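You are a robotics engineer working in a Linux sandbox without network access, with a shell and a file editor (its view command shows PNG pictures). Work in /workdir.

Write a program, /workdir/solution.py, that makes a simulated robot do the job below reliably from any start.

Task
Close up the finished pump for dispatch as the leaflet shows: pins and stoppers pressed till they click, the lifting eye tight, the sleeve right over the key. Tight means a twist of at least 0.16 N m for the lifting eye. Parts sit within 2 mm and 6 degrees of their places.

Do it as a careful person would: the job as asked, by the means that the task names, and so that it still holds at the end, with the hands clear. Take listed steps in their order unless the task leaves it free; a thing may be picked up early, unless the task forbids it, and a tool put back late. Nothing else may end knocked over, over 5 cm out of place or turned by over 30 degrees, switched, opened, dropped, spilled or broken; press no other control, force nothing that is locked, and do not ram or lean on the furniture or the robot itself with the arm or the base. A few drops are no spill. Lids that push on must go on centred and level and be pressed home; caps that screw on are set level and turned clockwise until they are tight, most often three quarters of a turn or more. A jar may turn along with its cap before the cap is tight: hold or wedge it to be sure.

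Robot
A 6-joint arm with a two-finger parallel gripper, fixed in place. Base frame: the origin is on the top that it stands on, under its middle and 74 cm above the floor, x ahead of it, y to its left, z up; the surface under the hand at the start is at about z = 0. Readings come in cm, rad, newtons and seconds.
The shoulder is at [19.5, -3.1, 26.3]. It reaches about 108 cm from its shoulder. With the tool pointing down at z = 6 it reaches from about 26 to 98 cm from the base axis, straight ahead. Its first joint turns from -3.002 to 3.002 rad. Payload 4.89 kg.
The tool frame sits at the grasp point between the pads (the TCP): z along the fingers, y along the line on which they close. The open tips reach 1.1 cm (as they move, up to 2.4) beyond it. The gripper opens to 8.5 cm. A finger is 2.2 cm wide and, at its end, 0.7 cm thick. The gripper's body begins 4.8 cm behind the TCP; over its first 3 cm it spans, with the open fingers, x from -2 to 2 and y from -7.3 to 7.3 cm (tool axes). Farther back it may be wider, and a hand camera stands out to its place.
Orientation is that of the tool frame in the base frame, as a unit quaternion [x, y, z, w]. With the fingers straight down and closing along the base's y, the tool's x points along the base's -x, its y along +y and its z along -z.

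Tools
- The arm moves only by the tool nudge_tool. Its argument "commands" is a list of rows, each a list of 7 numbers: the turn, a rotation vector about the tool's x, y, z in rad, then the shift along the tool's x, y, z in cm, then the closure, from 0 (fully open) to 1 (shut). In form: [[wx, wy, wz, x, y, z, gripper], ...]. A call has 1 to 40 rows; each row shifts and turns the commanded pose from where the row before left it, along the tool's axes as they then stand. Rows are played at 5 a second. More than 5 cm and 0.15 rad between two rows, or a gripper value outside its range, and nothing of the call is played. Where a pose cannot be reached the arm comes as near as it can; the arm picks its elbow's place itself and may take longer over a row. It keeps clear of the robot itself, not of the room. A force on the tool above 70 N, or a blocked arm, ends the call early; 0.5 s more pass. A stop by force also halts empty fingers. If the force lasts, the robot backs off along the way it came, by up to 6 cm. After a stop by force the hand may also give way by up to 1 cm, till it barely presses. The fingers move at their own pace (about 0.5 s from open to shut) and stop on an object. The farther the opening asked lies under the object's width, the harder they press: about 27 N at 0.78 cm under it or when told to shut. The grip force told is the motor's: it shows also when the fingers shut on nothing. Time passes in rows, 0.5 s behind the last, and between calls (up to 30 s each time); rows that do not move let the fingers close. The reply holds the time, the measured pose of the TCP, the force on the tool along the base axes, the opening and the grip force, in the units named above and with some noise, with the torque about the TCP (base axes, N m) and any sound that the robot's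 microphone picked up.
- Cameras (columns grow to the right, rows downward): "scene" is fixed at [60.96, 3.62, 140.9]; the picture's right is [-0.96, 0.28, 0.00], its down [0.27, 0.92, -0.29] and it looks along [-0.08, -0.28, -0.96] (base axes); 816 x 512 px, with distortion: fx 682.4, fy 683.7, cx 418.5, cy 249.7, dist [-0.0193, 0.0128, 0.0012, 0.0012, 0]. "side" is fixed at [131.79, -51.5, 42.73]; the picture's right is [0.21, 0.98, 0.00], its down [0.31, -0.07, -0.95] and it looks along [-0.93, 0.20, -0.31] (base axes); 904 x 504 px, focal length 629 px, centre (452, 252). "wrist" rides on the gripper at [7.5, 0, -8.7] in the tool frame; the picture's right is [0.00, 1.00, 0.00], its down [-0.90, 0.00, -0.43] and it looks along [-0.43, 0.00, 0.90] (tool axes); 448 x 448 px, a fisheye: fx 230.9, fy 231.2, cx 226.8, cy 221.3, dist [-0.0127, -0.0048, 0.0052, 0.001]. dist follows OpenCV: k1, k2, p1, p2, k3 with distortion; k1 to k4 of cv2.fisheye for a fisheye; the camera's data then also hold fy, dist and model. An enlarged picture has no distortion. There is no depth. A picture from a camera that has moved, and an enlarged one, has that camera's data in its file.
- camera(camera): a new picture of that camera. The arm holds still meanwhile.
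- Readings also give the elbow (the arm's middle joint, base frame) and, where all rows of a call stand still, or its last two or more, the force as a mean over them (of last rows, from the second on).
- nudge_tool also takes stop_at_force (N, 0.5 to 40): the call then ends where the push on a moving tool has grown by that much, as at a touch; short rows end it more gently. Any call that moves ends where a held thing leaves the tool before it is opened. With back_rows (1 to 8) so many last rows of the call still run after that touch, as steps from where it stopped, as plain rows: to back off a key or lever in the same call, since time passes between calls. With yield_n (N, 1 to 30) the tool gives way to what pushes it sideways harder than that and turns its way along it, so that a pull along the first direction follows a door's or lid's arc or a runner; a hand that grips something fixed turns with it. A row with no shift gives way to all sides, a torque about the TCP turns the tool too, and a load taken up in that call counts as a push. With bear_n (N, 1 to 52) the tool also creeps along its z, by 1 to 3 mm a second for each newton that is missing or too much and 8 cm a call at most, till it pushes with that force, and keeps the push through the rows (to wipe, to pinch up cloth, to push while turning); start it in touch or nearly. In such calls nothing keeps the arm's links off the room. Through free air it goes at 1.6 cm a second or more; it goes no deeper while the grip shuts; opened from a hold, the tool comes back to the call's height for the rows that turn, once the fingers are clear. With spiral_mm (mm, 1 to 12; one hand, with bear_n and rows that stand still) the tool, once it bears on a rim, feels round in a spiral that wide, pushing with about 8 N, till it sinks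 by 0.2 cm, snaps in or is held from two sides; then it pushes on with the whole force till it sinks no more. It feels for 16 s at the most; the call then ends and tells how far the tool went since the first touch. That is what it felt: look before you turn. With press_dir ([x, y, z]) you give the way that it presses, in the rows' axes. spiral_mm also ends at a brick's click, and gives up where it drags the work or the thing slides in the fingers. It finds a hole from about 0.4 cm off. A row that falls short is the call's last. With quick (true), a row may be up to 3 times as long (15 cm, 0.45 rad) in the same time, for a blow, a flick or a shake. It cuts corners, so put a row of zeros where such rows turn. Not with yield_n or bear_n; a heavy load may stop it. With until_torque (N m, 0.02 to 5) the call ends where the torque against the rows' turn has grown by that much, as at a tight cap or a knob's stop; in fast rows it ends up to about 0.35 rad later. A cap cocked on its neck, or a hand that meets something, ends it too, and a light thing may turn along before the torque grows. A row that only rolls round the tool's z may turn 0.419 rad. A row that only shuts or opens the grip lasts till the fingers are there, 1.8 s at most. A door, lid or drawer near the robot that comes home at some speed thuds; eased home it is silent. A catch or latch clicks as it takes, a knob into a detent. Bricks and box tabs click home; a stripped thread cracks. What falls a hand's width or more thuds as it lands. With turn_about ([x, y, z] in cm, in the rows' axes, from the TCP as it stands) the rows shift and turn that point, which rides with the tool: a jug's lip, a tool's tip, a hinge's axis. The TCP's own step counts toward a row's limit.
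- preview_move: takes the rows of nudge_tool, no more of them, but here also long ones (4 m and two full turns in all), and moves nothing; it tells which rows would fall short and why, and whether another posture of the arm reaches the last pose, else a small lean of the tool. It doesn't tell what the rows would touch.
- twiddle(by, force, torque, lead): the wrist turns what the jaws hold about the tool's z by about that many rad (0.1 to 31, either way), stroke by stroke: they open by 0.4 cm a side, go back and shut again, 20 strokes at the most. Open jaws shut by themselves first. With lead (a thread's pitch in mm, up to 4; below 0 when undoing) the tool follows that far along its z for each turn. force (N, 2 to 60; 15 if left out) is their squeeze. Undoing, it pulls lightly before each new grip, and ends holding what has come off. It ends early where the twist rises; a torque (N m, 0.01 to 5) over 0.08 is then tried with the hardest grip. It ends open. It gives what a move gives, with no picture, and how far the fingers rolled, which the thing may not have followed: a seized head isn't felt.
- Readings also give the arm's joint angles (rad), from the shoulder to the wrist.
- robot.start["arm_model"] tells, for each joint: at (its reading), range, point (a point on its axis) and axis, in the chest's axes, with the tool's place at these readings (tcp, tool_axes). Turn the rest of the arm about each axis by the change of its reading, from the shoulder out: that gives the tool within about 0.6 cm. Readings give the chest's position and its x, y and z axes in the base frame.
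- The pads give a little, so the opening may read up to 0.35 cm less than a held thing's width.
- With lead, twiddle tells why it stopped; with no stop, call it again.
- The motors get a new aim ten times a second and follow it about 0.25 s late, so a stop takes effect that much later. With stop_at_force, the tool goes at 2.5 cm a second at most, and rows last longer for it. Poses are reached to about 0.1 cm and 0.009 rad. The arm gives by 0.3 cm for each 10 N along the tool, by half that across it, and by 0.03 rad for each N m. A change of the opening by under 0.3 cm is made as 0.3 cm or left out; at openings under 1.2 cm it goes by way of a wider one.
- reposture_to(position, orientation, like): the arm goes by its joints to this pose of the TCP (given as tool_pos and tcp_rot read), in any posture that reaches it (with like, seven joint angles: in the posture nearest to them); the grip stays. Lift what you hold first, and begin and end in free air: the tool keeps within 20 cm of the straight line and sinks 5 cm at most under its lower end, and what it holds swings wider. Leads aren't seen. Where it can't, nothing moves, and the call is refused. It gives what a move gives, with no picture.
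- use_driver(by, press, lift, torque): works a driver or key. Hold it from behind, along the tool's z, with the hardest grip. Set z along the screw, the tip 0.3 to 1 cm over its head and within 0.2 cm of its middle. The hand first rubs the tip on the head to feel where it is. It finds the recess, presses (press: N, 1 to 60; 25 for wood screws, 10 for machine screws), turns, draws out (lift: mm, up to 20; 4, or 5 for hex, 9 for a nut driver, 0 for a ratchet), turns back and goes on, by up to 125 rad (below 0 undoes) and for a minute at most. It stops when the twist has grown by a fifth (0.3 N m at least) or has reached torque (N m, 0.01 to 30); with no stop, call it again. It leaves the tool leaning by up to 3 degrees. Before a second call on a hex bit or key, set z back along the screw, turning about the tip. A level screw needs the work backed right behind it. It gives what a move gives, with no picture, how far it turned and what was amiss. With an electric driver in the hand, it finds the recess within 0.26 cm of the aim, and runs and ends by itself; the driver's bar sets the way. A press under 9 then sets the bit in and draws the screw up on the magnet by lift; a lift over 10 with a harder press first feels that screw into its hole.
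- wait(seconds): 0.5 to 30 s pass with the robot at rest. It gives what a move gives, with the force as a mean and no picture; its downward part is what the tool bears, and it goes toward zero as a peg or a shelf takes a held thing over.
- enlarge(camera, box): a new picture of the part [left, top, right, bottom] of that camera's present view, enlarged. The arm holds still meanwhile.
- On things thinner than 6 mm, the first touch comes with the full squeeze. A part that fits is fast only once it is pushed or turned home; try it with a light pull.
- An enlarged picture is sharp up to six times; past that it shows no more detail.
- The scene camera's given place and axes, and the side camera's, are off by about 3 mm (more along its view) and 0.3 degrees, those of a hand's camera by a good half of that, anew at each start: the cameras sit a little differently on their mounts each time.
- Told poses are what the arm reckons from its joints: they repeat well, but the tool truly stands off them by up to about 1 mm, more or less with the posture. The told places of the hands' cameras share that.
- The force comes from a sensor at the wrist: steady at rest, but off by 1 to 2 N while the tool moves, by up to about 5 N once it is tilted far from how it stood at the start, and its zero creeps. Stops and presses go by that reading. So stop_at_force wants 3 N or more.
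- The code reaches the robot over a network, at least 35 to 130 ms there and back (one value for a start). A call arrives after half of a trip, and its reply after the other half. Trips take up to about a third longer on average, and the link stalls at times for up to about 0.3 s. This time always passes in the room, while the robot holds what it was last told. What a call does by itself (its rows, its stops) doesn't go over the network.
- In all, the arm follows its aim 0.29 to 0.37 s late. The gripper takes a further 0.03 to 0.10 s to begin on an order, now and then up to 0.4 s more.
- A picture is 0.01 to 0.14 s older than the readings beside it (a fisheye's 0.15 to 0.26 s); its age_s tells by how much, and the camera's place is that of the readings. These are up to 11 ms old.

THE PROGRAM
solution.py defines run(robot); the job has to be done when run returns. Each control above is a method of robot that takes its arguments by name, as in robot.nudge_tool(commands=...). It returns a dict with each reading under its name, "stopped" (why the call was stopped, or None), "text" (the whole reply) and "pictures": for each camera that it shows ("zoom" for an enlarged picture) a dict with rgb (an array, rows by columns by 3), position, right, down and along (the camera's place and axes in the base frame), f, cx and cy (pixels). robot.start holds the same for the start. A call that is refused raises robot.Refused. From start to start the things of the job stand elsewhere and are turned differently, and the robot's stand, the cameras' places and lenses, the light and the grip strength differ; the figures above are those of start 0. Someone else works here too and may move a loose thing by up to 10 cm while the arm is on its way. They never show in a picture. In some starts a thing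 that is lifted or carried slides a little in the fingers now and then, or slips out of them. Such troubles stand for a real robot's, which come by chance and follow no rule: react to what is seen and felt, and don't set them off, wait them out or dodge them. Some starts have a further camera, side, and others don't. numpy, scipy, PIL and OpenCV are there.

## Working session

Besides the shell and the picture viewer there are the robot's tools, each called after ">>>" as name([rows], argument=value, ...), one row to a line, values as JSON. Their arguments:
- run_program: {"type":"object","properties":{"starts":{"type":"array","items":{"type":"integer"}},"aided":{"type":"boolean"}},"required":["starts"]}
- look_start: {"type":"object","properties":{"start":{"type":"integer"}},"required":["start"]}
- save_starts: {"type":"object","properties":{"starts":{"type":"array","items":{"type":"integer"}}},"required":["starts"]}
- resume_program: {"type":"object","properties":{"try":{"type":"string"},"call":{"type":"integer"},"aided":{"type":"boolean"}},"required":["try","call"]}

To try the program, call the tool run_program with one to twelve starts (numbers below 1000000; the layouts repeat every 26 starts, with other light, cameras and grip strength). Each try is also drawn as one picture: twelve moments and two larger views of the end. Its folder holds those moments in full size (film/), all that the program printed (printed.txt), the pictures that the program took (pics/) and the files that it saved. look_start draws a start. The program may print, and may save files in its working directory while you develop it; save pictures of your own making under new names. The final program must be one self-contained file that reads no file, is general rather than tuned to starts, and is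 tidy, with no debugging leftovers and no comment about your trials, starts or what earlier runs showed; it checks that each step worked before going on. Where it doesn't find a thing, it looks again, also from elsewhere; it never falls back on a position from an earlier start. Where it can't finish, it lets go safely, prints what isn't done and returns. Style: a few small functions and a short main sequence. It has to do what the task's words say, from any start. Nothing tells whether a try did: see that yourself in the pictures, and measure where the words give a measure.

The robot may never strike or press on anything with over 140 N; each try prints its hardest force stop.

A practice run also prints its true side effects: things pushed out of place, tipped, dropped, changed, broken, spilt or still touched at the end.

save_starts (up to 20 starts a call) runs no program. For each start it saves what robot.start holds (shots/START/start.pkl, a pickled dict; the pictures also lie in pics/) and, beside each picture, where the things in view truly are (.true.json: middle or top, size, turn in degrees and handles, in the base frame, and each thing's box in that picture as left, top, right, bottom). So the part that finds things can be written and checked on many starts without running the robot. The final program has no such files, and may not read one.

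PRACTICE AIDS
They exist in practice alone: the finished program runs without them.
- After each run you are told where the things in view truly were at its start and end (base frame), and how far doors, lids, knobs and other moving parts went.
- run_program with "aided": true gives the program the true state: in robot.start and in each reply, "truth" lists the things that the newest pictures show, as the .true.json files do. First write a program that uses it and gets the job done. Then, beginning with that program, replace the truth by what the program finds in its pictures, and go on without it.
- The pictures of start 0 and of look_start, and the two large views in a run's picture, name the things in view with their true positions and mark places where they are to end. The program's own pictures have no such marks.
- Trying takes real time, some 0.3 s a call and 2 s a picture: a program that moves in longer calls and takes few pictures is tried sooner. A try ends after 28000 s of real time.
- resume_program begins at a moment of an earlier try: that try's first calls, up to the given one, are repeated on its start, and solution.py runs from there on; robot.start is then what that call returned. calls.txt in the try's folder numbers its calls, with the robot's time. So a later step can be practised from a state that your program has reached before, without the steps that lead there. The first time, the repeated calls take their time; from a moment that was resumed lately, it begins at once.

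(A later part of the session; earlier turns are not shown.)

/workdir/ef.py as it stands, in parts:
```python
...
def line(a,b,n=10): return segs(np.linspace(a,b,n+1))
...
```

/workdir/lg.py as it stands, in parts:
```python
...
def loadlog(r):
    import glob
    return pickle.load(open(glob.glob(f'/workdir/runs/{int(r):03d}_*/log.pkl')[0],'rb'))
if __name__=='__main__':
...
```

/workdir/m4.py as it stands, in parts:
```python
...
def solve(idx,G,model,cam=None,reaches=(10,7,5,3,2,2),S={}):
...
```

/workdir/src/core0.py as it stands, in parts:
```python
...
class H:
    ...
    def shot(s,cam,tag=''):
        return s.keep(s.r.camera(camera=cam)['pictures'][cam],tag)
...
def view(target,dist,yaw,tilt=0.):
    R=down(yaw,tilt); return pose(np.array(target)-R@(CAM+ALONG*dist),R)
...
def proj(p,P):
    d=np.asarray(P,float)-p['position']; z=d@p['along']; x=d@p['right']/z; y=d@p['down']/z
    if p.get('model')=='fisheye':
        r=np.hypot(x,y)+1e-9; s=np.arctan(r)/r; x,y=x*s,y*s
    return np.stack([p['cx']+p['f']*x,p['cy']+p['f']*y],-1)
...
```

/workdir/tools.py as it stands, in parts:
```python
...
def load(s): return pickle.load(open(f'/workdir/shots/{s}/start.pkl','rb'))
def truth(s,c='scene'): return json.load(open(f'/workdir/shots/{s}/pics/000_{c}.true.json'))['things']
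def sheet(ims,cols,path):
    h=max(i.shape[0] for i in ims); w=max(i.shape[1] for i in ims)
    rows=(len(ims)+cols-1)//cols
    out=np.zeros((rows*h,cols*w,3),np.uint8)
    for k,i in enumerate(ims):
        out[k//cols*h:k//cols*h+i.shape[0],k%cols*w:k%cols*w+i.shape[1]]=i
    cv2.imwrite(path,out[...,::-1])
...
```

```bash
cd /workdir && mkdir -p old && mv m?.py cam22.pkl old/ && mv src/e?.py src/core0.py src/kin0.py old/ && cat > src/a_geometry.py <<'E'
"""Closes up the pump as its leaflet shows: seals, covers, pins, stoppers, eye, key and sleeve.

Things are found by fitting their outlines to pictures.  Grasps and paths are chosen against a
model of the bench and of the arm, and each part is set in by feel and then looked at.
Lengths are in cm, angles in rad and forces in N.  A pose is a 4 x 4 matrix.
"""
import itertools
import math
from dataclasses import dataclass, field

import cv2
import numpy as np
from numpy.linalg import inv, norm
from scipy.sparse.csgraph import shortest_path
from scipy.spatial.transform import Rotation

X, Y, Z = np.eye(3)
PI = math.pi


class Setback(Exception):
    """A step did not work; the message tells how."""


# ---------------------------------------------------------------- geometry

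def pose(place=(0, 0, 0), turn=(0, 0, 0)):
    result = np.eye(4)
    result[:3, :3] = cv2.Rodrigues(np.array(turn, float))[0]
    result[:3, 3] = place
    return result


def frame(x, z, place):
    """The pose at place with these x and z axes."""
    return np.vstack([np.column_stack([x, np.cross(z, x), z, place]), [0, 0, 0, 1]])


def spins(count):
    """So many poses, evenly turned about z."""
    return np.array([pose(turn=2 * PI * i / count * Z) for i in range(count)])


def apply(poses, points):
    return points @ poses[..., :3, :3].swapaxes(-1, -2) + poses[..., None, :3, 3]


def unit(vectors):
    return vectors / (norm(vectors, axis=-1, keepdims=True) + 1e-12)


def turn_between(a, b):
    """The rotation vector from pose a to pose b, in a's axes."""
    return Rotation.from_matrix(a[:3, :3].T @ b[:3, :3]).as_rotvec()


def grid(reach, step):
    """Level offsets within a disc."""
    ticks = step * np.arange(-(reach // step), reach // step + 1)
    return np.array([(x, y, 0) for x in ticks for y in ticks if math.hypot(x, y) <= reach])


def loop(half_x, half_y, corner, z):
    """A closed line round a rectangle with rounded corners."""
    angles = np.arange(4)[:, None] * PI / 2 + np.linspace(0, PI / 2, 13)
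    x = np.array([[1], [-1], [-1], [1]]) * (half_x - corner) + corner * np.cos(angles)
    y = np.array([[1], [1], [-1], [-1]]) * (half_y - corner) + corner * np.sin(angles)
    points = np.column_stack([x.ravel(), y.ravel(), np.full(x.size, z)])
    return np.vstack([points, points[:1]])


def circle(radius, z, x=0.0, y=0.0):
    return loop(radius, radius, radius, z) + (x, y, 0)


@dataclass
class Block:
    """A rectangle with rounded corners, drawn out along the z of its frame."""
    half_x: float
    half_y: float
    corner: float
    bottom: float
    top: float
    at: np.ndarray = field(default_factory=pose)
    bore: float = 0.0
    bevel: float = 0.0

    def distance(self, points):
        local = (points - self.at[:3, 3]) @ self.at[:3, :3]
        x = abs(local[:, 0]) - self.half_x + self.corner
        y = abs(local[:, 1]) - self.half_y + self.corner
        across = np.hypot(x.clip(0), y.clip(0)) + np.maximum(x, y).clip(None, 0) - self.corner
        if self.bore:
            across = np.maximum(across, self.bore - np.hypot(local[:, 0], local[:, 1]))
        along = np.maximum(self.bottom - local[:, 2], local[:, 2] - self.top)
        return np.hypot(across.clip(0), along.clip(0)) + np.maximum(across, along).clip(None, 0)

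    def lines(self):
        """The block's rims, and its upright edges as tubes: (points, tube radius) for each."""
        a, b, r, cut = self.half_x, self.half_y, self.corner, self.bevel
        rims = [loop(a, b, r, self.bottom + cut), loop(a, b, r, self.top - cut)]
        if cut:
            rims += [loop(a - cut, b - cut, max(r - cut, 0), z) for z in (self.bottom, self.top)]
        if self.bore:
            rims += [circle(self.bore, z) for z in (self.bottom + cut, self.top - cut)]
        corners = {(i * (a - r), j * (b - r)) for i in (-1, 1) for j in (-1, 1)}
        tubes = [np.array([(x, y, self.bottom + cut), (x, y, self.top - cut)]) for x, y in corners]
        return [(apply(self.at, p), 0) for p in rims] + [(apply(self.at, p), r) for p in tubes]


def rod(radius, bottom, top, **more):
    return Block(radius, radius, radius, bottom, top, **more)


class Shape:
    """Solid blocks and the lines that show in a picture; grain is the size of a telling detail."""

    def __init__(self, grain, drawn=(), plain=(), lines=(), tubes=()):
        self.grain, self.blocks = grain, [*drawn, *plain]
        corners = np.vstack([points for block in self.blocks for points, _ in block.lines()])
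        self.centre = (corners.min(0) + corners.max(0)) / 2
        self.radius = norm(corners - self.centre, axis=1).max()
        self.skin = corners[np.unique((corners // (self.radius / 4)), axis=0, return_index=True)[1]]
        strokes = [line for block in drawn for line in block.lines()]
        strokes += [(np.array(line, float), 0) for line in lines] + list(tubes)
        self.marks = np.vstack([np.empty((0, 7)), *(self.marks_along(*s) for s in strokes)])

    def marks_along(self, points, radius):
        """Evenly spaced rows of place, direction and signed tube radius along a line."""
        run = np.r_[0, np.cumsum(norm(np.diff(points, axis=0), axis=1))]
        count = max(1, round(run[-1] / (1.5 * self.grain)))
        stops = (np.arange(count) + 0.5) * run[-1] / count
        before, after = (np.column_stack([np.interp(stops + step, run, c) for c in points.T])
                         for step in (-0.04, 0.04))
        marks = np.hstack([(before + after) / 2, unit(after - before)])
        return np.vstack([np.c_[marks, np.full(count, r)] for r in {radius, -radius}])


@dataclass(eq=False)
class Thing:
    """A shape at a pose."""
    name: str
    shape: Shape
    pose: np.ndarray

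    @property
    def centre(self):
        return apply(self.pose, self.shape.centre[None])[0]

    def at(self, new_pose):
        return Thing(self.name, self.shape, new_pose)


def distances(things, points, limit):
    """How far each point is from the nearest thing, up to limit; negative inside."""
    flat = points.reshape(-1, 3)
    result = np.full(len(flat), float(limit))
    low, high = flat.min(0, initial=np.inf), flat.max(0, initial=-np.inf)
    for thing in things:
        centre, reach = thing.centre, thing.shape.radius + limit
        if norm(centre - centre.clip(low, high)) < reach:
            near = np.flatnonzero(((flat - centre) ** 2).sum(1) < reach ** 2)
            local = (flat[near] - thing.pose[:3, 3]) @ thing.pose[:3, :3]
            for block in thing.shape.blocks:
                result[near] = np.minimum(result[near], block.distance(local))
    return result.reshape(points.shape[:-1])
E
cat > src/b_models.py <<'E'


# ---------------------------------------------------------------- the things of the job
# A part's frame lies in the face on which it is seated, with z pointing out of its seat.

TOP = 13.2                                            # the pump's upper faces
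LARGE_PORT, SMALL_PORT, BOSS, VENTS = 7.15, -4.85, 0.75, 13.55      # along the pump's x
LARGE_HOLES = [(x, y) for x in (-1.8, 1.8) for y in (-3.5, 3.5)]
SMALL_HOLES = [(0, -2.9), (0, 2.9)]
PIN_HOLES = ([(LARGE_PORT + x, y) for x, y in LARGE_HOLES]
             + [(SMALL_PORT + x, y) for x, y in SMALL_HOLES])
STOPPER_HOLES = [(VENTS, -2.1), (VENTS, 2.1)]
RACK_HOLES = [(x, y) for x in (-5.7, -1.9, 1.9) for y in (-2, 2)]
AXLE = pose(6.2 * Z, PI / 2 * Y)                      # z runs along the shaft
EYE_RING = pose(2.2 * Z, PI / 2 * Y)
BOARD = pose(-9.65 * Y, math.radians(62) * X)         # the leaflet's leaning face


def pump_shape():
    large, small, boss, vents = (pose(x * X) for x in (LARGE_PORT, SMALL_PORT, BOSS, VENTS))
    return Shape(
        0.3,
        drawn=[rod(1.5, -15.8, -10.9, at=AXLE), rod(1.95, -10.9, -10, at=AXLE),
               rod(3.75, -10, -9.3, at=AXLE), rod(5.65, -9.3, -8.2, at=AXLE)],
        plain=[Block(2.95, 4.74, 0.7, 7, TOP, large, bore=2.5), rod(1.52, 9, TOP, at=boss),
               Block(2.35, 4.04, 0.7, 7, TOP, small, bore=1.8), rod(5.3, -8.2, 15.8, at=AXLE),
               Block(1.35, 3.55, 0.7, 9, TOP, vents), Block(1.5, 5.9, 0, 0, 2, pose(-6.5 * X)),
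               Block(1.5, 5.9, 0, 0, 2, pose(11 * X))],
        lines=[apply(large, loop(2.95, 4.74, 0.7, TOP)), apply(small, loop(2.35, 4.04, 0.7, TOP)),
               apply(vents, loop(1.35, 3.55, 0.7, TOP)), circle(1.52, TOP, BOSS),
               circle(2.5, TOP, LARGE_PORT), circle(1.78, TOP - 0.5, LARGE_PORT),
               circle(1.8, TOP, SMALL_PORT), circle(1.08, TOP - 0.5, SMALL_PORT),
               circle(0.49, TOP, BOSS), loop(2.05, 0.55, 0, 7.6) - 13.25 * X,
               *(circle(0.44, TOP, *hole) for hole in PIN_HOLES),
               *(circle(0.68, TOP - 0.1, *hole) for hole in STOPPER_HOLES)])


def leaflet_shape():
    rows = [[(-20, v, 0), (20, v, 0)] for v in (1, 14.2, 27.3)]
    columns = [[(u, 1, 0), (u, 27.3, 0)] for u in range(-20, 21, 8)]
    return Shape(0.45, plain=[Block(21, 15, 0, -1, 0, BOARD @ pose(15 * Y)),
                              Block(21, 3, 0, 0, 18, pose(7 * Y))],
                 lines=[apply(BOARD, np.array(line)) for line in rows + columns])


def cover_shape(half_x, half_y, spigot, holes):
    return Shape(0.15, [Block(half_x, half_y, 0.7, 0, 0.4), rod(1, 0.4, 2.1, bevel=0.13)],
                 [rod(spigot, -0.8, 0)], [circle(0.46, 0.4, *hole) for hole in holes])


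def sleeve_shape():
    corners = 2.706 * spins(16)[1::2, :3, 0]
    rims = [np.vstack([corners, corners[:1]]) + z * Z for z in (0.1, 6.2)]
    return Shape(0.15, plain=[Block(2.5, 1.035, 0, 0, 6.3, at) for at in spins(8)[:4]],
                 lines=[*rims, *([c + 0.1 * Z, c + 6.2 * Z] for c in corners), circle(2.2, 0)])


SHAPES = {
    'pump': pump_shape(),
    'leaflet': leaflet_shape(),
    'rest': Shape(0.2, [Block(8.5, 3, 0.2, 0, 0.3)],
                  [Block(0.6, 2.6, 0, 0, 1.4, pose(-5.2 * X)), Block(0.6, 2, 0, 0, 1.4, pose(1.2 * X)),
                   Block(1.8, 0.3, 0, 0, 1.4, pose(6.2 * X))]),
    'rack': Shape(0.2, [Block(7.7, 3.8, 0.2, 0, 2.2)],
                  lines=[circle(0.44, 2.2, *hole) for hole in [*RACK_HOLES, (5.7, 0)]]),
    'large seal': Shape(0.1, [rod(2.35, 0, 0.5, bore=1.85)]),
    'small seal': Shape(0.1, [rod(1.7, 0, 0.5, bore=1.15)]),
    'large cover': cover_shape(2.8, 4.6, 1.7, LARGE_HOLES),
    'small cover': cover_shape(2.2, 3.9, 1.0, SMALL_HOLES),
    'pin': Shape(0.08, [rod(0.7, 0, 1.3, bevel=0.13), rod(0.375, -1.5, 0, bevel=0.1)]),
    'stopper': Shape(0.1, [rod(1, 0, 1.3), rod(0.65, -0.9, 0)]),
    'eye': Shape(0.1, [rod(0.5, -1.3, 0), rod(1.2, 0, 0.3)],
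                 [rod(1.8, -0.3, 0.3, at=EYE_RING, bore=1.15)],
                 tubes=[(apply(EYE_RING, circle(1.46, 0)), 0.44)]),
    'key': Shape(0.1, [Block(2, 0.5, 0.05, 0, 0.9)]),
    'sleeve': sleeve_shape(),
}
E
cat > src/c_vision.py <<'E'


# ---------------------------------------------------------------- fitting outlines to pictures

class Picture:
    """An undistorted picture and its camera's pose (x to the right, y down, z ahead)."""

    def __init__(self, shot, camera_pose, screens=()):
        self.pose, self.eye = camera_pose, camera_pose[:3, 3]
        self.focal, self.middle = shot['f'], np.array([shot['cx'], shot['cy']])
        self.rgb = shot['rgb'].astype(np.float32)
        self.size = np.array(self.rgb.shape[1::-1])
        self.screens = list(screens)                  # parts of the robot that hide things

    def project(self, points):
        local = (points - self.eye) @ self.pose[:3, :3]
        return self.middle + self.focal * local[..., :2] / local[..., 2:].clip(1e-3)

    def shows(self, points, border=3):
        pixels = self.project(points)
        return ((pixels > border) & (pixels < self.size - border)).all(-1)

    def place_of(self, pixels, height):
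        """The points at this height that these pixels show."""
        rays = np.c_[(pixels - self.middle) / self.focal, np.ones(len(pixels))] @ self.pose[:3, :3].T
        return self.eye + rays * (height - self.eye[2]) / rays[:, 2:].clip(None, -1e-3)

    def pixels_per_cm(self, place):
        return self.focal / max((place - self.eye) @ self.pose[:3, 2], 1)

    def hidden(self, points, things):
        """Which points lie behind the things or behind the robot's own parts."""
        steps = np.r_[0.1 * 1.45 ** np.arange(8), np.arange(2, 24, 0.7)]
        rays = points[:, None] + unit(self.eye - points)[:, None] * steps[:, None]
        return distances([*things, *self.screens], rays, 0).min(1) < -0.02

    def edge_field(self, blur):
        """For each pixel the edge's direction as a doubled angle, near length 1 where it is clear."""
        smooth = cv2.GaussianBlur(np.log(self.rgb + 20), (0, 0), blur)
        slope = cv2.Sobel(smooth, -1, 1, 0) + 1j * cv2.Sobel(smooth, -1, 0, 1)
        doubled = (slope ** 2).sum(2) * (blur / 8) ** 2
        faint = max(0.012 ** 2, 4 * np.median(abs(doubled[::4, ::4])))
        return np.pad((doubled / (abs(doubled) + faint))[1:-1, 1:-1], 1)


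def outline(things, picture, screens=()):
    """The visible bits of the things' outlines, each as two points close together."""
    bits = []
    for thing in things:
        marks = thing.shape.marks
        points, along = apply(thing.pose, marks[:, :3]), marks[:, 3:6] @ thing.pose[:3, :3].T
        points += marks[:, 6:] * unit(np.cross(along, picture.eye - points))
        bits.append(np.stack([points - 0.01 * along, points + 0.01 * along], 1))
    bits = np.concatenate(bits)
    return bits[~picture.hidden(bits.mean(1), [*things, *screens])]


def normals_of(pixel_pairs):
    along = unit(pixel_pairs[:, 1] - pixel_pairs[:, 0])
    return np.column_stack([-along[:, 1], along[:, 0]])


def agreement(bits, picture, edges, offsets=np.zeros((1, 3))):
    """How well the outline, moved by each offset, follows the picture's edges: 0 to 1."""
    normals = normals_of(picture.project(bits)) @ (1, 1j)
    pixels = picture.project(bits[:, 0] + offsets[:, None]).clip(0, picture.size - 1).astype(int)
    return (edges[pixels[..., 1], pixels[..., 0]] @ (normals ** 2).conj()).real / (len(bits) + 5)


def search(guesses, picture, reach, screens=()):
    """Of these alike things, each slid about by up to reach, the one that fits best."""
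    grain = guesses[0].shape.grain
    edges = picture.edge_field(max(0.8, grain * picture.pixels_per_cm(guesses[0].centre)))
    offsets, best = grid(reach, 2 * grain), (-1, guesses[0])
    for guess in guesses:
        scores = agreement(outline([guess], picture, screens), picture, edges, offsets)
        if scores.max() > best[0]:
            best = scores.max(), guess.at(pose(offsets[scores.argmax()]) @ guess.pose)
    return best[1]


def nearest_edges(smooth, pixel_pairs, reach):
    """For each bit of outline the clearest edge within reach pixels: place, normal and weight."""
    middles, normals = pixel_pairs.mean(1), normals_of(pixel_pairs)
    steps = np.arange(-reach - 1, reach + 1.01, 0.5)
    path = (middles[:, None] + steps[:, None] * normals[:, None] - 0.5).astype(np.float32)
    colours = cv2.remap(smooth, path, None, cv2.INTER_LINEAR, borderMode=cv2.BORDER_REPLICATE)
    slope = norm(colours[:, 2:] - colours[:, :-2], axis=2)
    left, here, right, steps = slope[:, :-2], slope[:, 1:-1], slope[:, 2:], steps[2:-2]
    peaks = (here >= left) * (here >= right) * here
    best = np.arange(len(peaks)), (peaks * np.exp(-0.7 * (steps / reach) ** 2)).argmax(1)
    between = (left - right)[best] / (2 * (left - 2 * here + right)[best] - 1e-6)
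    offsets = steps[best[1]] + 0.5 * between.clip(-1, 1)
    return middles + offsets[:, None] * normals, normals, ((peaks[best] - 2) / 8).clip(0, 1)


def align(things, pictures, pivot, slack, reach, screens=()):
    """Fits the things, as one body, to the pictures, from up to reach away.

    slack holds the likely errors: shift and turn in the pivot's axes, then perhaps shift and
    turn of the camera on its mount.  Returns the things' motion and the camera's.
    """
    slack = np.r_[slack, np.zeros(12 - len(slack))]
    basis = np.diag(slack)[slack > 0]
    views = [(p, outline(things, p, screens)) for p in pictures]
    views = [(p, bits[p.shows(bits[:, 0])], cv2.GaussianBlur(p.rgb, (0, 0), 0.8)) for p, bits in views]
    views = [view for view in views if len(view[1]) > 5]

    def motions(amounts):
        x = amounts @ basis
        return pivot @ pose(x[:3], x[3:6]) @ inv(pivot), pose(x[6:9], x[9:])

    def drawn(amounts):
        body, mount = motions(amounts)
        return [p.project(apply(p.pose @ inv(p.pose @ mount) @ body, bits)) for p, bits, _ in views]

    amounts = np.zeros(len(basis))
    first = reach * pictures[0].pixels_per_cm(pivot[:3, 3])
    for pixels in np.geomspace(max(first, 2), 2, 6) if views else ():
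        found = [nearest_edges(view[2], pairs, pixels) for view, pairs in zip(views, drawn(amounts))]
        places, normals, weights = map(np.concatenate, zip(*found))
        trials = amounts + np.vstack([0 * amounts, 0.01 * np.eye(len(basis))])
        misses = np.array([((np.concatenate(drawn(t)).mean(1) - places) * normals).sum(1) for t in trials])
        slopes, change = (misses[1:] - misses[0]) / 0.01, 0 * amounts
        for sharpness in range(2, 10):
            left = (misses[0] + change @ slopes) / max(0.7, pixels / sharpness)
            weighted = slopes * weights / (1 + left ** 2) ** 2
            change = -np.linalg.solve(weighted @ slopes.T + np.eye(len(basis)),
                                      weighted @ misses[0] + amounts)
        amounts = amounts + change
    return motions(amounts)


def match(thing, picture, screens=()):
    """How surely the picture shows the thing just where it is taken to be: 0 to 1."""
    blur = max(0.8, 0.4 * thing.shape.grain * picture.pixels_per_cm(thing.centre))
    return agreement(outline([thing], picture, screens), picture, picture.edge_field(blur))[0]
E
cat > dev.py <<'E'
"""offline helpers: loads the program's modules into one namespace"""
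import glob,pickle,json,sys,time
_src=''.join(open(f).read() for f in sorted(glob.glob('/workdir/src/[a-w]_*.py')))
open('/tmp/prog.py','w').write(_src)
exec(compile(_src,'/tmp/prog.py','exec'))
from tools import load,truth,sheet
np.set_printoptions(precision=3,suppress=True,linewidth=170)
def campose(s): return frame(s['right'],s['along'],s['position'])
def undist(s):
    s=dict(s)
    if 'dist' in s:
        K=np.array([[s['f'],0,s['cx']-.5],[0,s['fy'],s['cy']-.5],[0,0,1]]); K2=K.copy(); K2[1,1]=s['f']
        s['rgb']=cv2.undistort(s['rgb'],K,np.array(s['dist']),None,K2)
    return s
def pic(s,mount=np.eye(4)): return Picture(undist(s),campose(s)@mount)
def draw(p,things,screens=(),k=1,box=None):
    im=cv2.resize(p.rgb.astype(np.uint8),None,fx=k,fy=k,interpolation=cv2.INTER_CUBIC)
    for t in things:
        for m in p.project(outline([t],p,[s for s in screens if s is not t]).mean(1)):
            if np.all(np.abs(m)<5000): cv2.circle(im,tuple(int(v) for v in np.round((m*k-0.5)*16)),12,(0,255,0),-1,cv2.LINE_AA,4)
    if box is not None:
        c=(p.project(things[0].centre)*k).astype(int); im=cv2.getRectSubPix(im,(box,box),(float(c[0]),float(c[1])))
    return im
def label(im,t):
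    im=np.ascontiguousarray(im); cv2.putText(im,str(t),(4,14),0,0.45,(255,0,255),1); return im
def thing(n,T): return Thing(n,SHAPES[n],T)
def xyyaw(T): return np.r_[T[:3,3],math.degrees(math.atan2(T[1,0],T[0,0]))]
def oldlog(r): return pickle.load(open(glob.glob(f'/workdir/runs/{int(r):03d}_*/log.pkl')[0],'rb'))
E
cat > t1.py <<'E'
from dev import *
L=oldlog(5); P=[pic(s) for s in L[:12]]
pump=thing('pump',pose((60,-9.5,0)))
t=time.time()
m,c=align([pump],P,pump.pose,[.3,.3,.05,0,0,.01,.2,.2,.2,.004,.004,.004],0.5)
print(time.time()-t,xyyaw(m@pump.pose),c[:3,3],turn_between(np.eye(4),c),{k:(len(s.marks),len(s.skin)) for k,s in SHAPES.items()})
pump=pump.at(m@pump.pose); P=[pic(s,c) for s in L[:12]]
print([round(match(pump,p),2) for p in P])
sheet([draw(P[i],[pump],k=1.4) for i in (0,2,3,4,6,10)],3,'v/a.png')
E
python3 t1.py
```

```text
0.36214566230773926 [59.997 -9.479  0.004 -0.02 ] [-0.015 -0.154 -0.018] [-0.003  0.     0.001] {'pump': (758, 71), 'leaflet': (411, 14), 'rest': (312, 12), 'rack': (423, 8), 'large seal': (356, 37), 'small seal': (244, 98), 'large cover': (436, 36), 'small cover': (364, 28), 'pin': (242, 37), 'stopper': (168, 63), 'eye': (286, 70), 'key': (180, 8), 'sleeve': (425, 16)}
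[np.float64(0.42), np.float64(0.48), np.float64(0.46), np.float64(0.47), np.float64(0.49), np.float64(0.36), np.float64(0.63), np.float64(0.55), np.float64(0.41), np.float64(0.49), np.float64(0.54), np.float64(0.36)]
```

View /workdir/v/a.png

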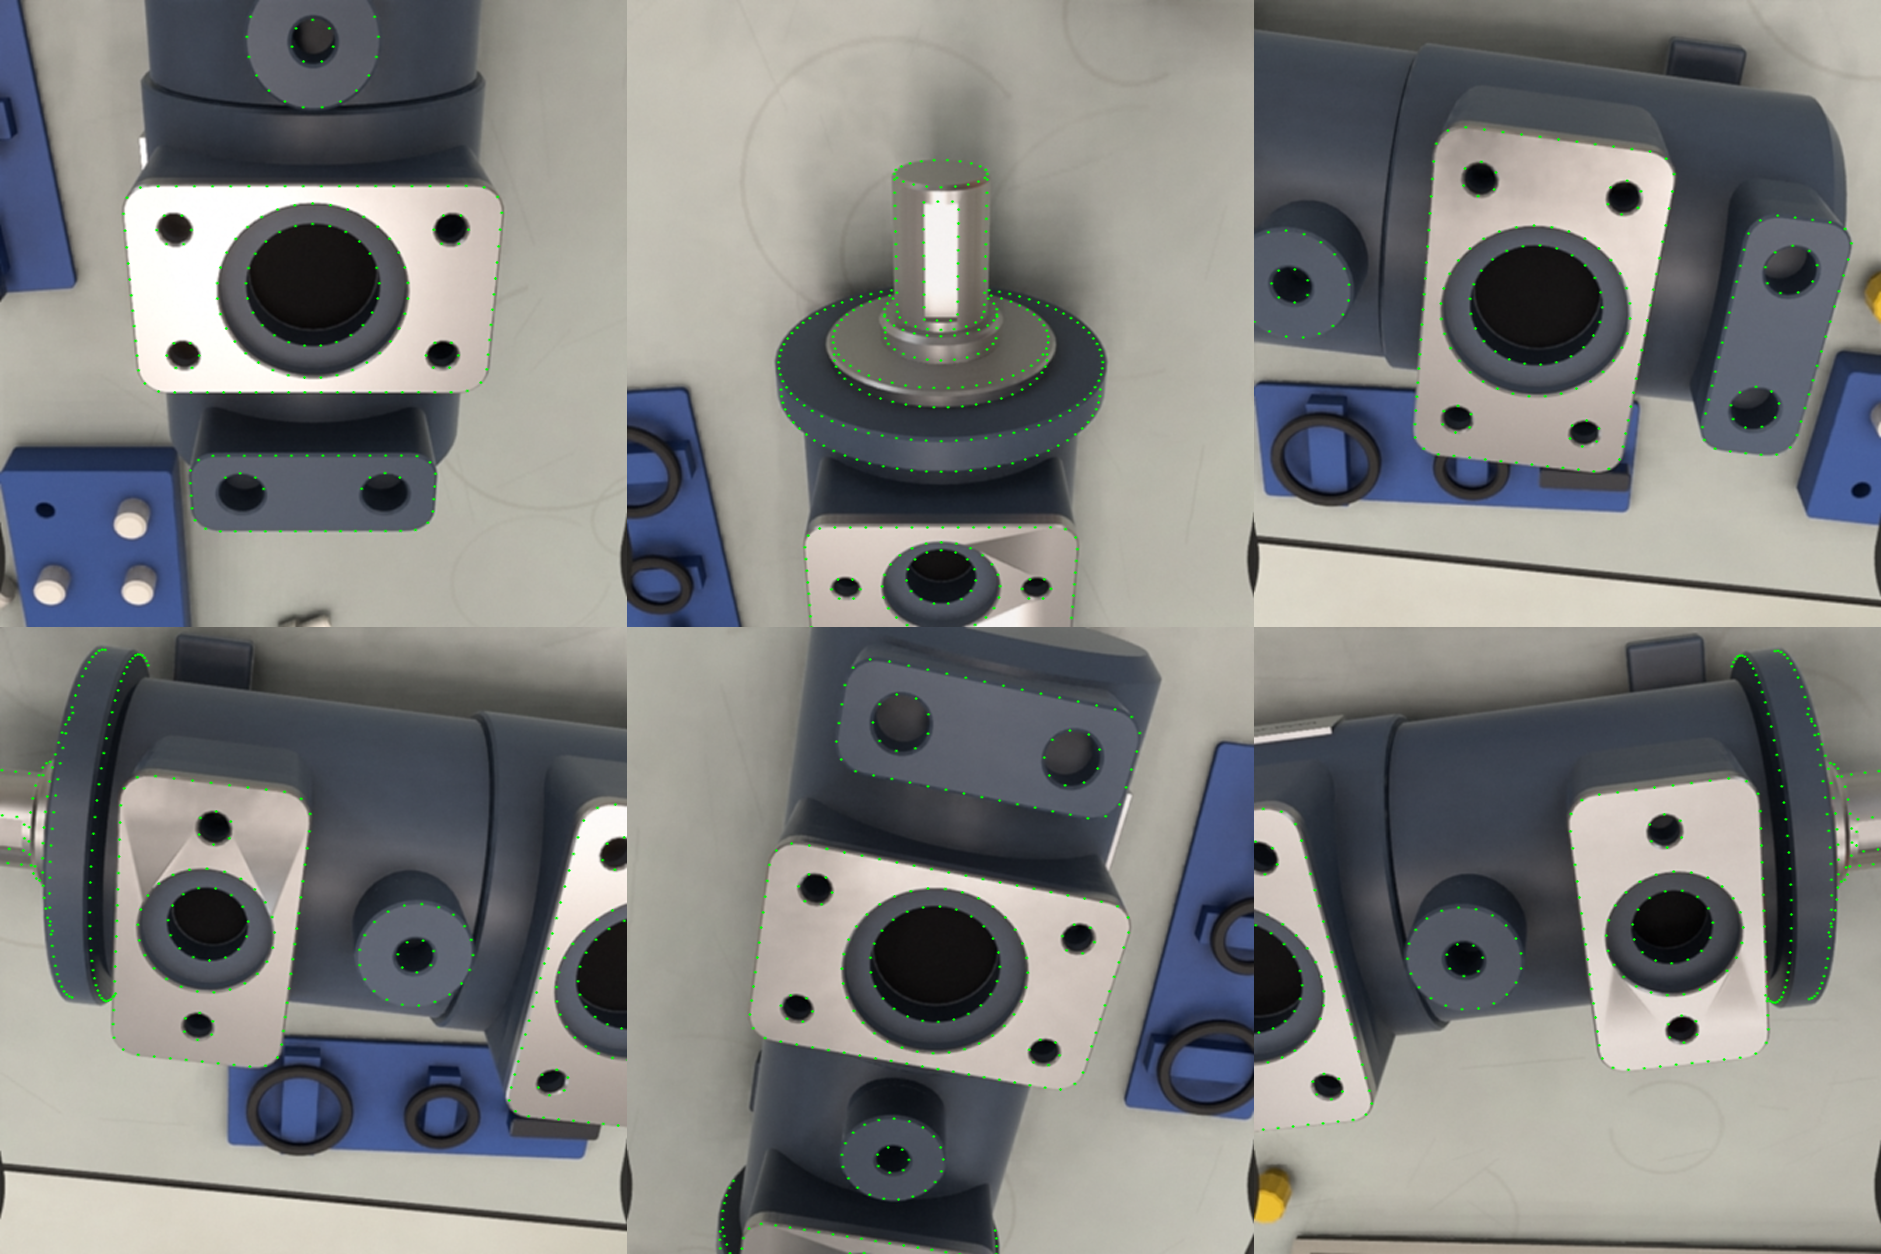

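```bash
cd /workdir && cat > t2.py <<'E'
from dev import *
import scipy.ndimage as ni
views=[]
for r,idx,T in((5,range(12),pose((60,-9.5,0))),(6,range(7,13),pose((55,-4.5,0)))):
    L=oldlog(r); P=[pic(L[i]) for i in idx]; pump=thing('pump',T)
    m,c=align([pump],P,pump.pose,[.3,.3,.05,0,0,.01,.2,.2,.2,.004,.004,.004],0.5); pump=pump.at(m@T); print(xyyaw(pump.pose),c[:3,3],turn_between(np.eye(4),c))
    for i in idx:
        p=pic(L[i],c)
        if p.shows(apply(pump.pose,np.array([[-13,0,7.5]]))).all():
            m,_=align([pump],[p],pump.pose,[.03,.03,.03],0.1); views.append((pump.at(m@pump.pose),p,p.edge_field(0.8)))
    if r==6: pickle.dump((pump.pose,c),open('cal6.pkl','wb'))
print(len(views))
def strength(pts):
    s=[]
    for pump,p,e in views:
        W=apply(pump.pose,pts); ok=p.shows(W[1:]); uv=p.project(W); mid=(uv[1:]+uv[:-1])/2-.5; n=normals_of(np.stack([uv[:-1],uv[1:]],1))
        if not hasattr(p,'sm'): p.sm=cv2.GaussianBlur(p.rgb,(0,0),.7)
        g=lambda d: cv2.remap(p.sm,(mid+d*n)[None].astype(np.float32),None,cv2.INTER_LINEAR)[0]
        s.append(np.sqrt(norm(g(.5)-g(-.5),axis=1))[ok])
    return np.concatenate(s).mean()
xs=np.arange(-16.3,-7.5,.03); rs=np.arange(1.1,6,.03); a=np.linspace(.35,PI-.35,40)
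M=np.array([[strength(np.c_[0*a+x,r*np.cos(a),6.2+r*np.sin(a)]) if (r<2.4 or x>-10.8) else 0 for x in xs] for r in rs])
pk=np.argwhere((M==ni.maximum_filter(M,5))&(M>3.2))
for i,j in pk: print(round(xs[j],2),round(rs[i],2),round(M[i,j],2))
cv2.imwrite('v/a.png',cv2.resize((M/M.max()*255).astype(np.uint8)[::-1],None,fx=4,fy=4))
y=np.linspace(-.4,.4,8)
for lo,hi in((-15.6,-15),(-11.5,-10.9)):
  for z in(7.3,7.6):
    xs=np.arange(lo,hi,.03); print(z,[(round(x,2),round(float(strength(np.c_[0*y+x,y,(6.2+np.sqrt(2.25-y*y)) if z>7.5 else 0*y+z])),1)) for x in xs])
E
python3 t2.py | sed 's/np.float64//g'
```

```text
[59.997 -9.479  0.004 -0.02 ] [-0.015 -0.154 -0.018] [-0.003  0.     0.001]
[55.002 -4.534 -0.021 -0.004] [ 0.281  0.274 -0.184] [ 0.002 -0.     0.006]
8
-15.88 1.1 3.75
-15.76 1.1 3.87
-10.81 1.1 3.86
-10.54 1.1 4.23
-9.37 1.1 3.98
-9.46 1.25 3.87
-10.54 1.28 3.91
-9.85 1.31 3.24
-15.85 1.43 4.73
-10.84 1.43 3.91
-10.57 1.43 3.81
-15.7 1.58 4.67
-9.91 1.61 3.48
-9.1 1.64 3.49
-9.91 1.88 3.23
-9.97 1.97 3.24
-10.93 2.0 3.77
-10.66 2.12 3.55
-10.0 2.15 3.21
-9.61 2.3 3.22
-9.31 2.99 3.47
-9.34 3.17 3.53
-9.85 3.98 4.13
-9.49 3.98 3.23
-9.94 4.61 3.22
-9.46 5.69 3.65
-9.37 5.78 3.6
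-8.35 5.78 4.26
7.3 [((-15.6), 3.8), ((-15.57), 3.7), ((-15.54), 3.1), ((-15.51), 2.7), ((-15.48), 2.4), ((-15.45), 2.0), ((-15.42), 2.3), ((-15.39), 2.9), ((-15.36), 3.6), ((-15.33), 3.9), ((-15.3), 4.1), ((-15.27), 4.0), ((-15.24), 3.2), ((-15.21), 3.0), ((-15.18), 3.1), ((-15.15), 3.0), ((-15.12), 2.7), ((-15.09), 2.5), ((-15.06), 2.3), ((-15.03), 2.0)]
7.6 [((-15.6), 2.1), ((-15.57), 1.7), ((-15.54), 1.3), ((-15.51), 1.3), ((-15.48), 1.6), ((-15.45), 2.0), ((-15.42), 2.4), ((-15.39), 2.7), ((-15.36), 3.2), ((-15.33), 3.8), ((-15.3), 4.3), ((-15.27), 4.2), ((-15.24), 3.4), ((-15.21), 2.7), ((-15.18), 2.7), ((-15.15), 2.9), ((-15.12), 2.8), ((-15.09), 2.7), ((-15.06), 2.6), ((-15.03), 2.6)]
7.3 [((-11.5), 2.7), ((-11.47), 3.0), ((-11.44), 3.3), ((-11.41), 3.6), ((-11.38), 3.9), ((-11.35), 3.8), ((-11.32), 3.5), ((-11.29), 3.4), ((-11.26), 3.5), ((-11.23), 3.5), ((-11.2), 4.0), ((-11.17), 3.9), ((-11.14), 3.5), ((-11.11), 2.9), ((-11.08), 2.3), ((-11.05), 2.0), ((-11.02), 2.4), ((-10.99), 2.4), ((-10.96), 2.1), ((-10.93), 2.5)]
7.6 [((-11.5), 2.4), ((-11.47), 2.4), ((-11.44), 2.9), ((-11.41), 3.2), ((-11.38), 3.3), ((-11.35), 3.2), ((-11.32), 3.7), ((-11.29), 4.4), ((-11.26), 5.1), ((-11.23), 5.9), ((-11.2), 6.6), ((-11.17), 5.8), ((-11.14), 4.3), ((-11.11), 3.0), ((-11.08), 2.3), ((-11.05), 1.8), ((-11.02), 1.6), ((-10.99), 1.7), ((-10.96), 2.1), ((-10.93), 3.1)]
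```

```bash
cd /workdir && cat > t3.py <<'E'
from dev import *
L=oldlog(6); Tp,c=pickle.load(open('cal6.pkl','rb')); pump=thing('pump',Tp)
ims=[]
def go(n,place,rest,idx,yaws=48,sl=[.3,.3,.1,0,0,.1],scr=[],more=[]):
    P=[pic(L[i],c) for i in idx]; t0=time.time()
    t=search([thing(n,pose(place)@s@rest) for s in spins(yaws)],P[0],1.0,scr)
    m,_=align([t],P,pose(t.centre),sl,.3,scr); t=t.at(m@t.pose)
    print(n,xyyaw(t.pose),[round(float(match(t,p,scr)),2) for p in P],round(time.time()-t0,2))
    ims.extend(label(draw(p,[t],scr,k=1.1),n) for p in P[:2]); return t
for x in truth(7): print(x['name'],x['centre'],x['yaw'])
go('small cover',(55,11.5,.8),pose(),[24,25])
go('large cover',(30.5,-13.1,.8),pose(),[16])
go('sleeve',[x['centre'] for x in truth(7) if 'sleeve' in x['name']][0],pose(turn=PI/2*Y)@pose(-3.15*Z),[13,14])
r=go('rest',(51.4,-16.4,0),pose(),[19,18,17],96,scr=[pump])
for n,x in(('large seal',-5.2),('small seal',1.2),('key',6.2)): 
    k=go(n,apply(r.pose,np.array([[x,0,1.4]]))[0],pose(),[19,18,17],24,scr=[pump]); print('   ',xyyaw(inv(r.pose)@k.pose)); del ims[-1]
r=go('rack',(82.3,-18.7,0),pose(),[21,20],96)
k=go('eye',apply(r.pose,np.array([[5.7,0,2.2]]))[0],pose(),[21,20]); print(xyyaw(inv(r.pose)@k.pose))
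sheet(ims,4,'v/b.png')
E
python3 t3.py
```

```text
large port seal [46.3, -15.4, 1.7] -11.0
large port cover [30.5, -13.1, 1.5] 153.0
small port seal [52.6, -16.6, 1.7] -11.0
small port cover [55.0, 11.5, 1.5] -101.0
shaft key [57.5, -17.6, 1.9] -11.0
shaft sleeve [33.4, 6.5, 2.5] -98.0
push pin [63.6, -14.1, 0.7] 84.0
push pin [80.4, -20.8, 1.9] 1.0
push pin [84.2, -20.7, 1.9] 1.0
push pin [79.9, -9.9, 0.7] 128.0
push pin [69.0, -21.2, 0.7] -75.0
push pin [77.5, -0.7, 0.7] 131.0
dust stopper [71.4, 5.1, 1.1] 33.0
dust stopper [84.3, -0.3, 1.1] 3.0
lifting eye [88.0, -18.7, 3.6] 91.0
seal rest [51.4, -16.4, 0.7] -11.0
small cover [  55.03    11.386    0.678 -100.618] [0.94, 0.94] 0.26
large cover [ 30.436 -13.266   0.464 -26.763] [0.93] 0.26
sleeve [32.95   3.393  2.324 81.676] [0.93, 0.88] 0.25
rest [ 51.348 -16.455   0.086 169.004] [0.91, 0.73, 0.78] 0.65
large seal [ 57.171 -17.185   1.516 -43.641] [0.24, 0.18, 0.18] 0.32
    [ -5.856  -0.394   1.43  147.355]
small seal [ 49.736 -15.645   1.466 164.207] [0.08, -0.0, -0.03] 0.22
    [ 1.737 -0.487  1.379 -4.797]
key [ 44.854 -16.18    1.512  78.878] [0.35, 0.23, 0.24] 0.18
    [  6.427   0.969   1.426 -90.126]
rack [ 82.254 -18.812  -0.061   0.854] [0.6, 0.44] 0.36
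eye [ 87.9   -18.717   2.092   0.989] [0.74, 0.7] 0.21
[5.647 0.01  2.153 0.135]
```

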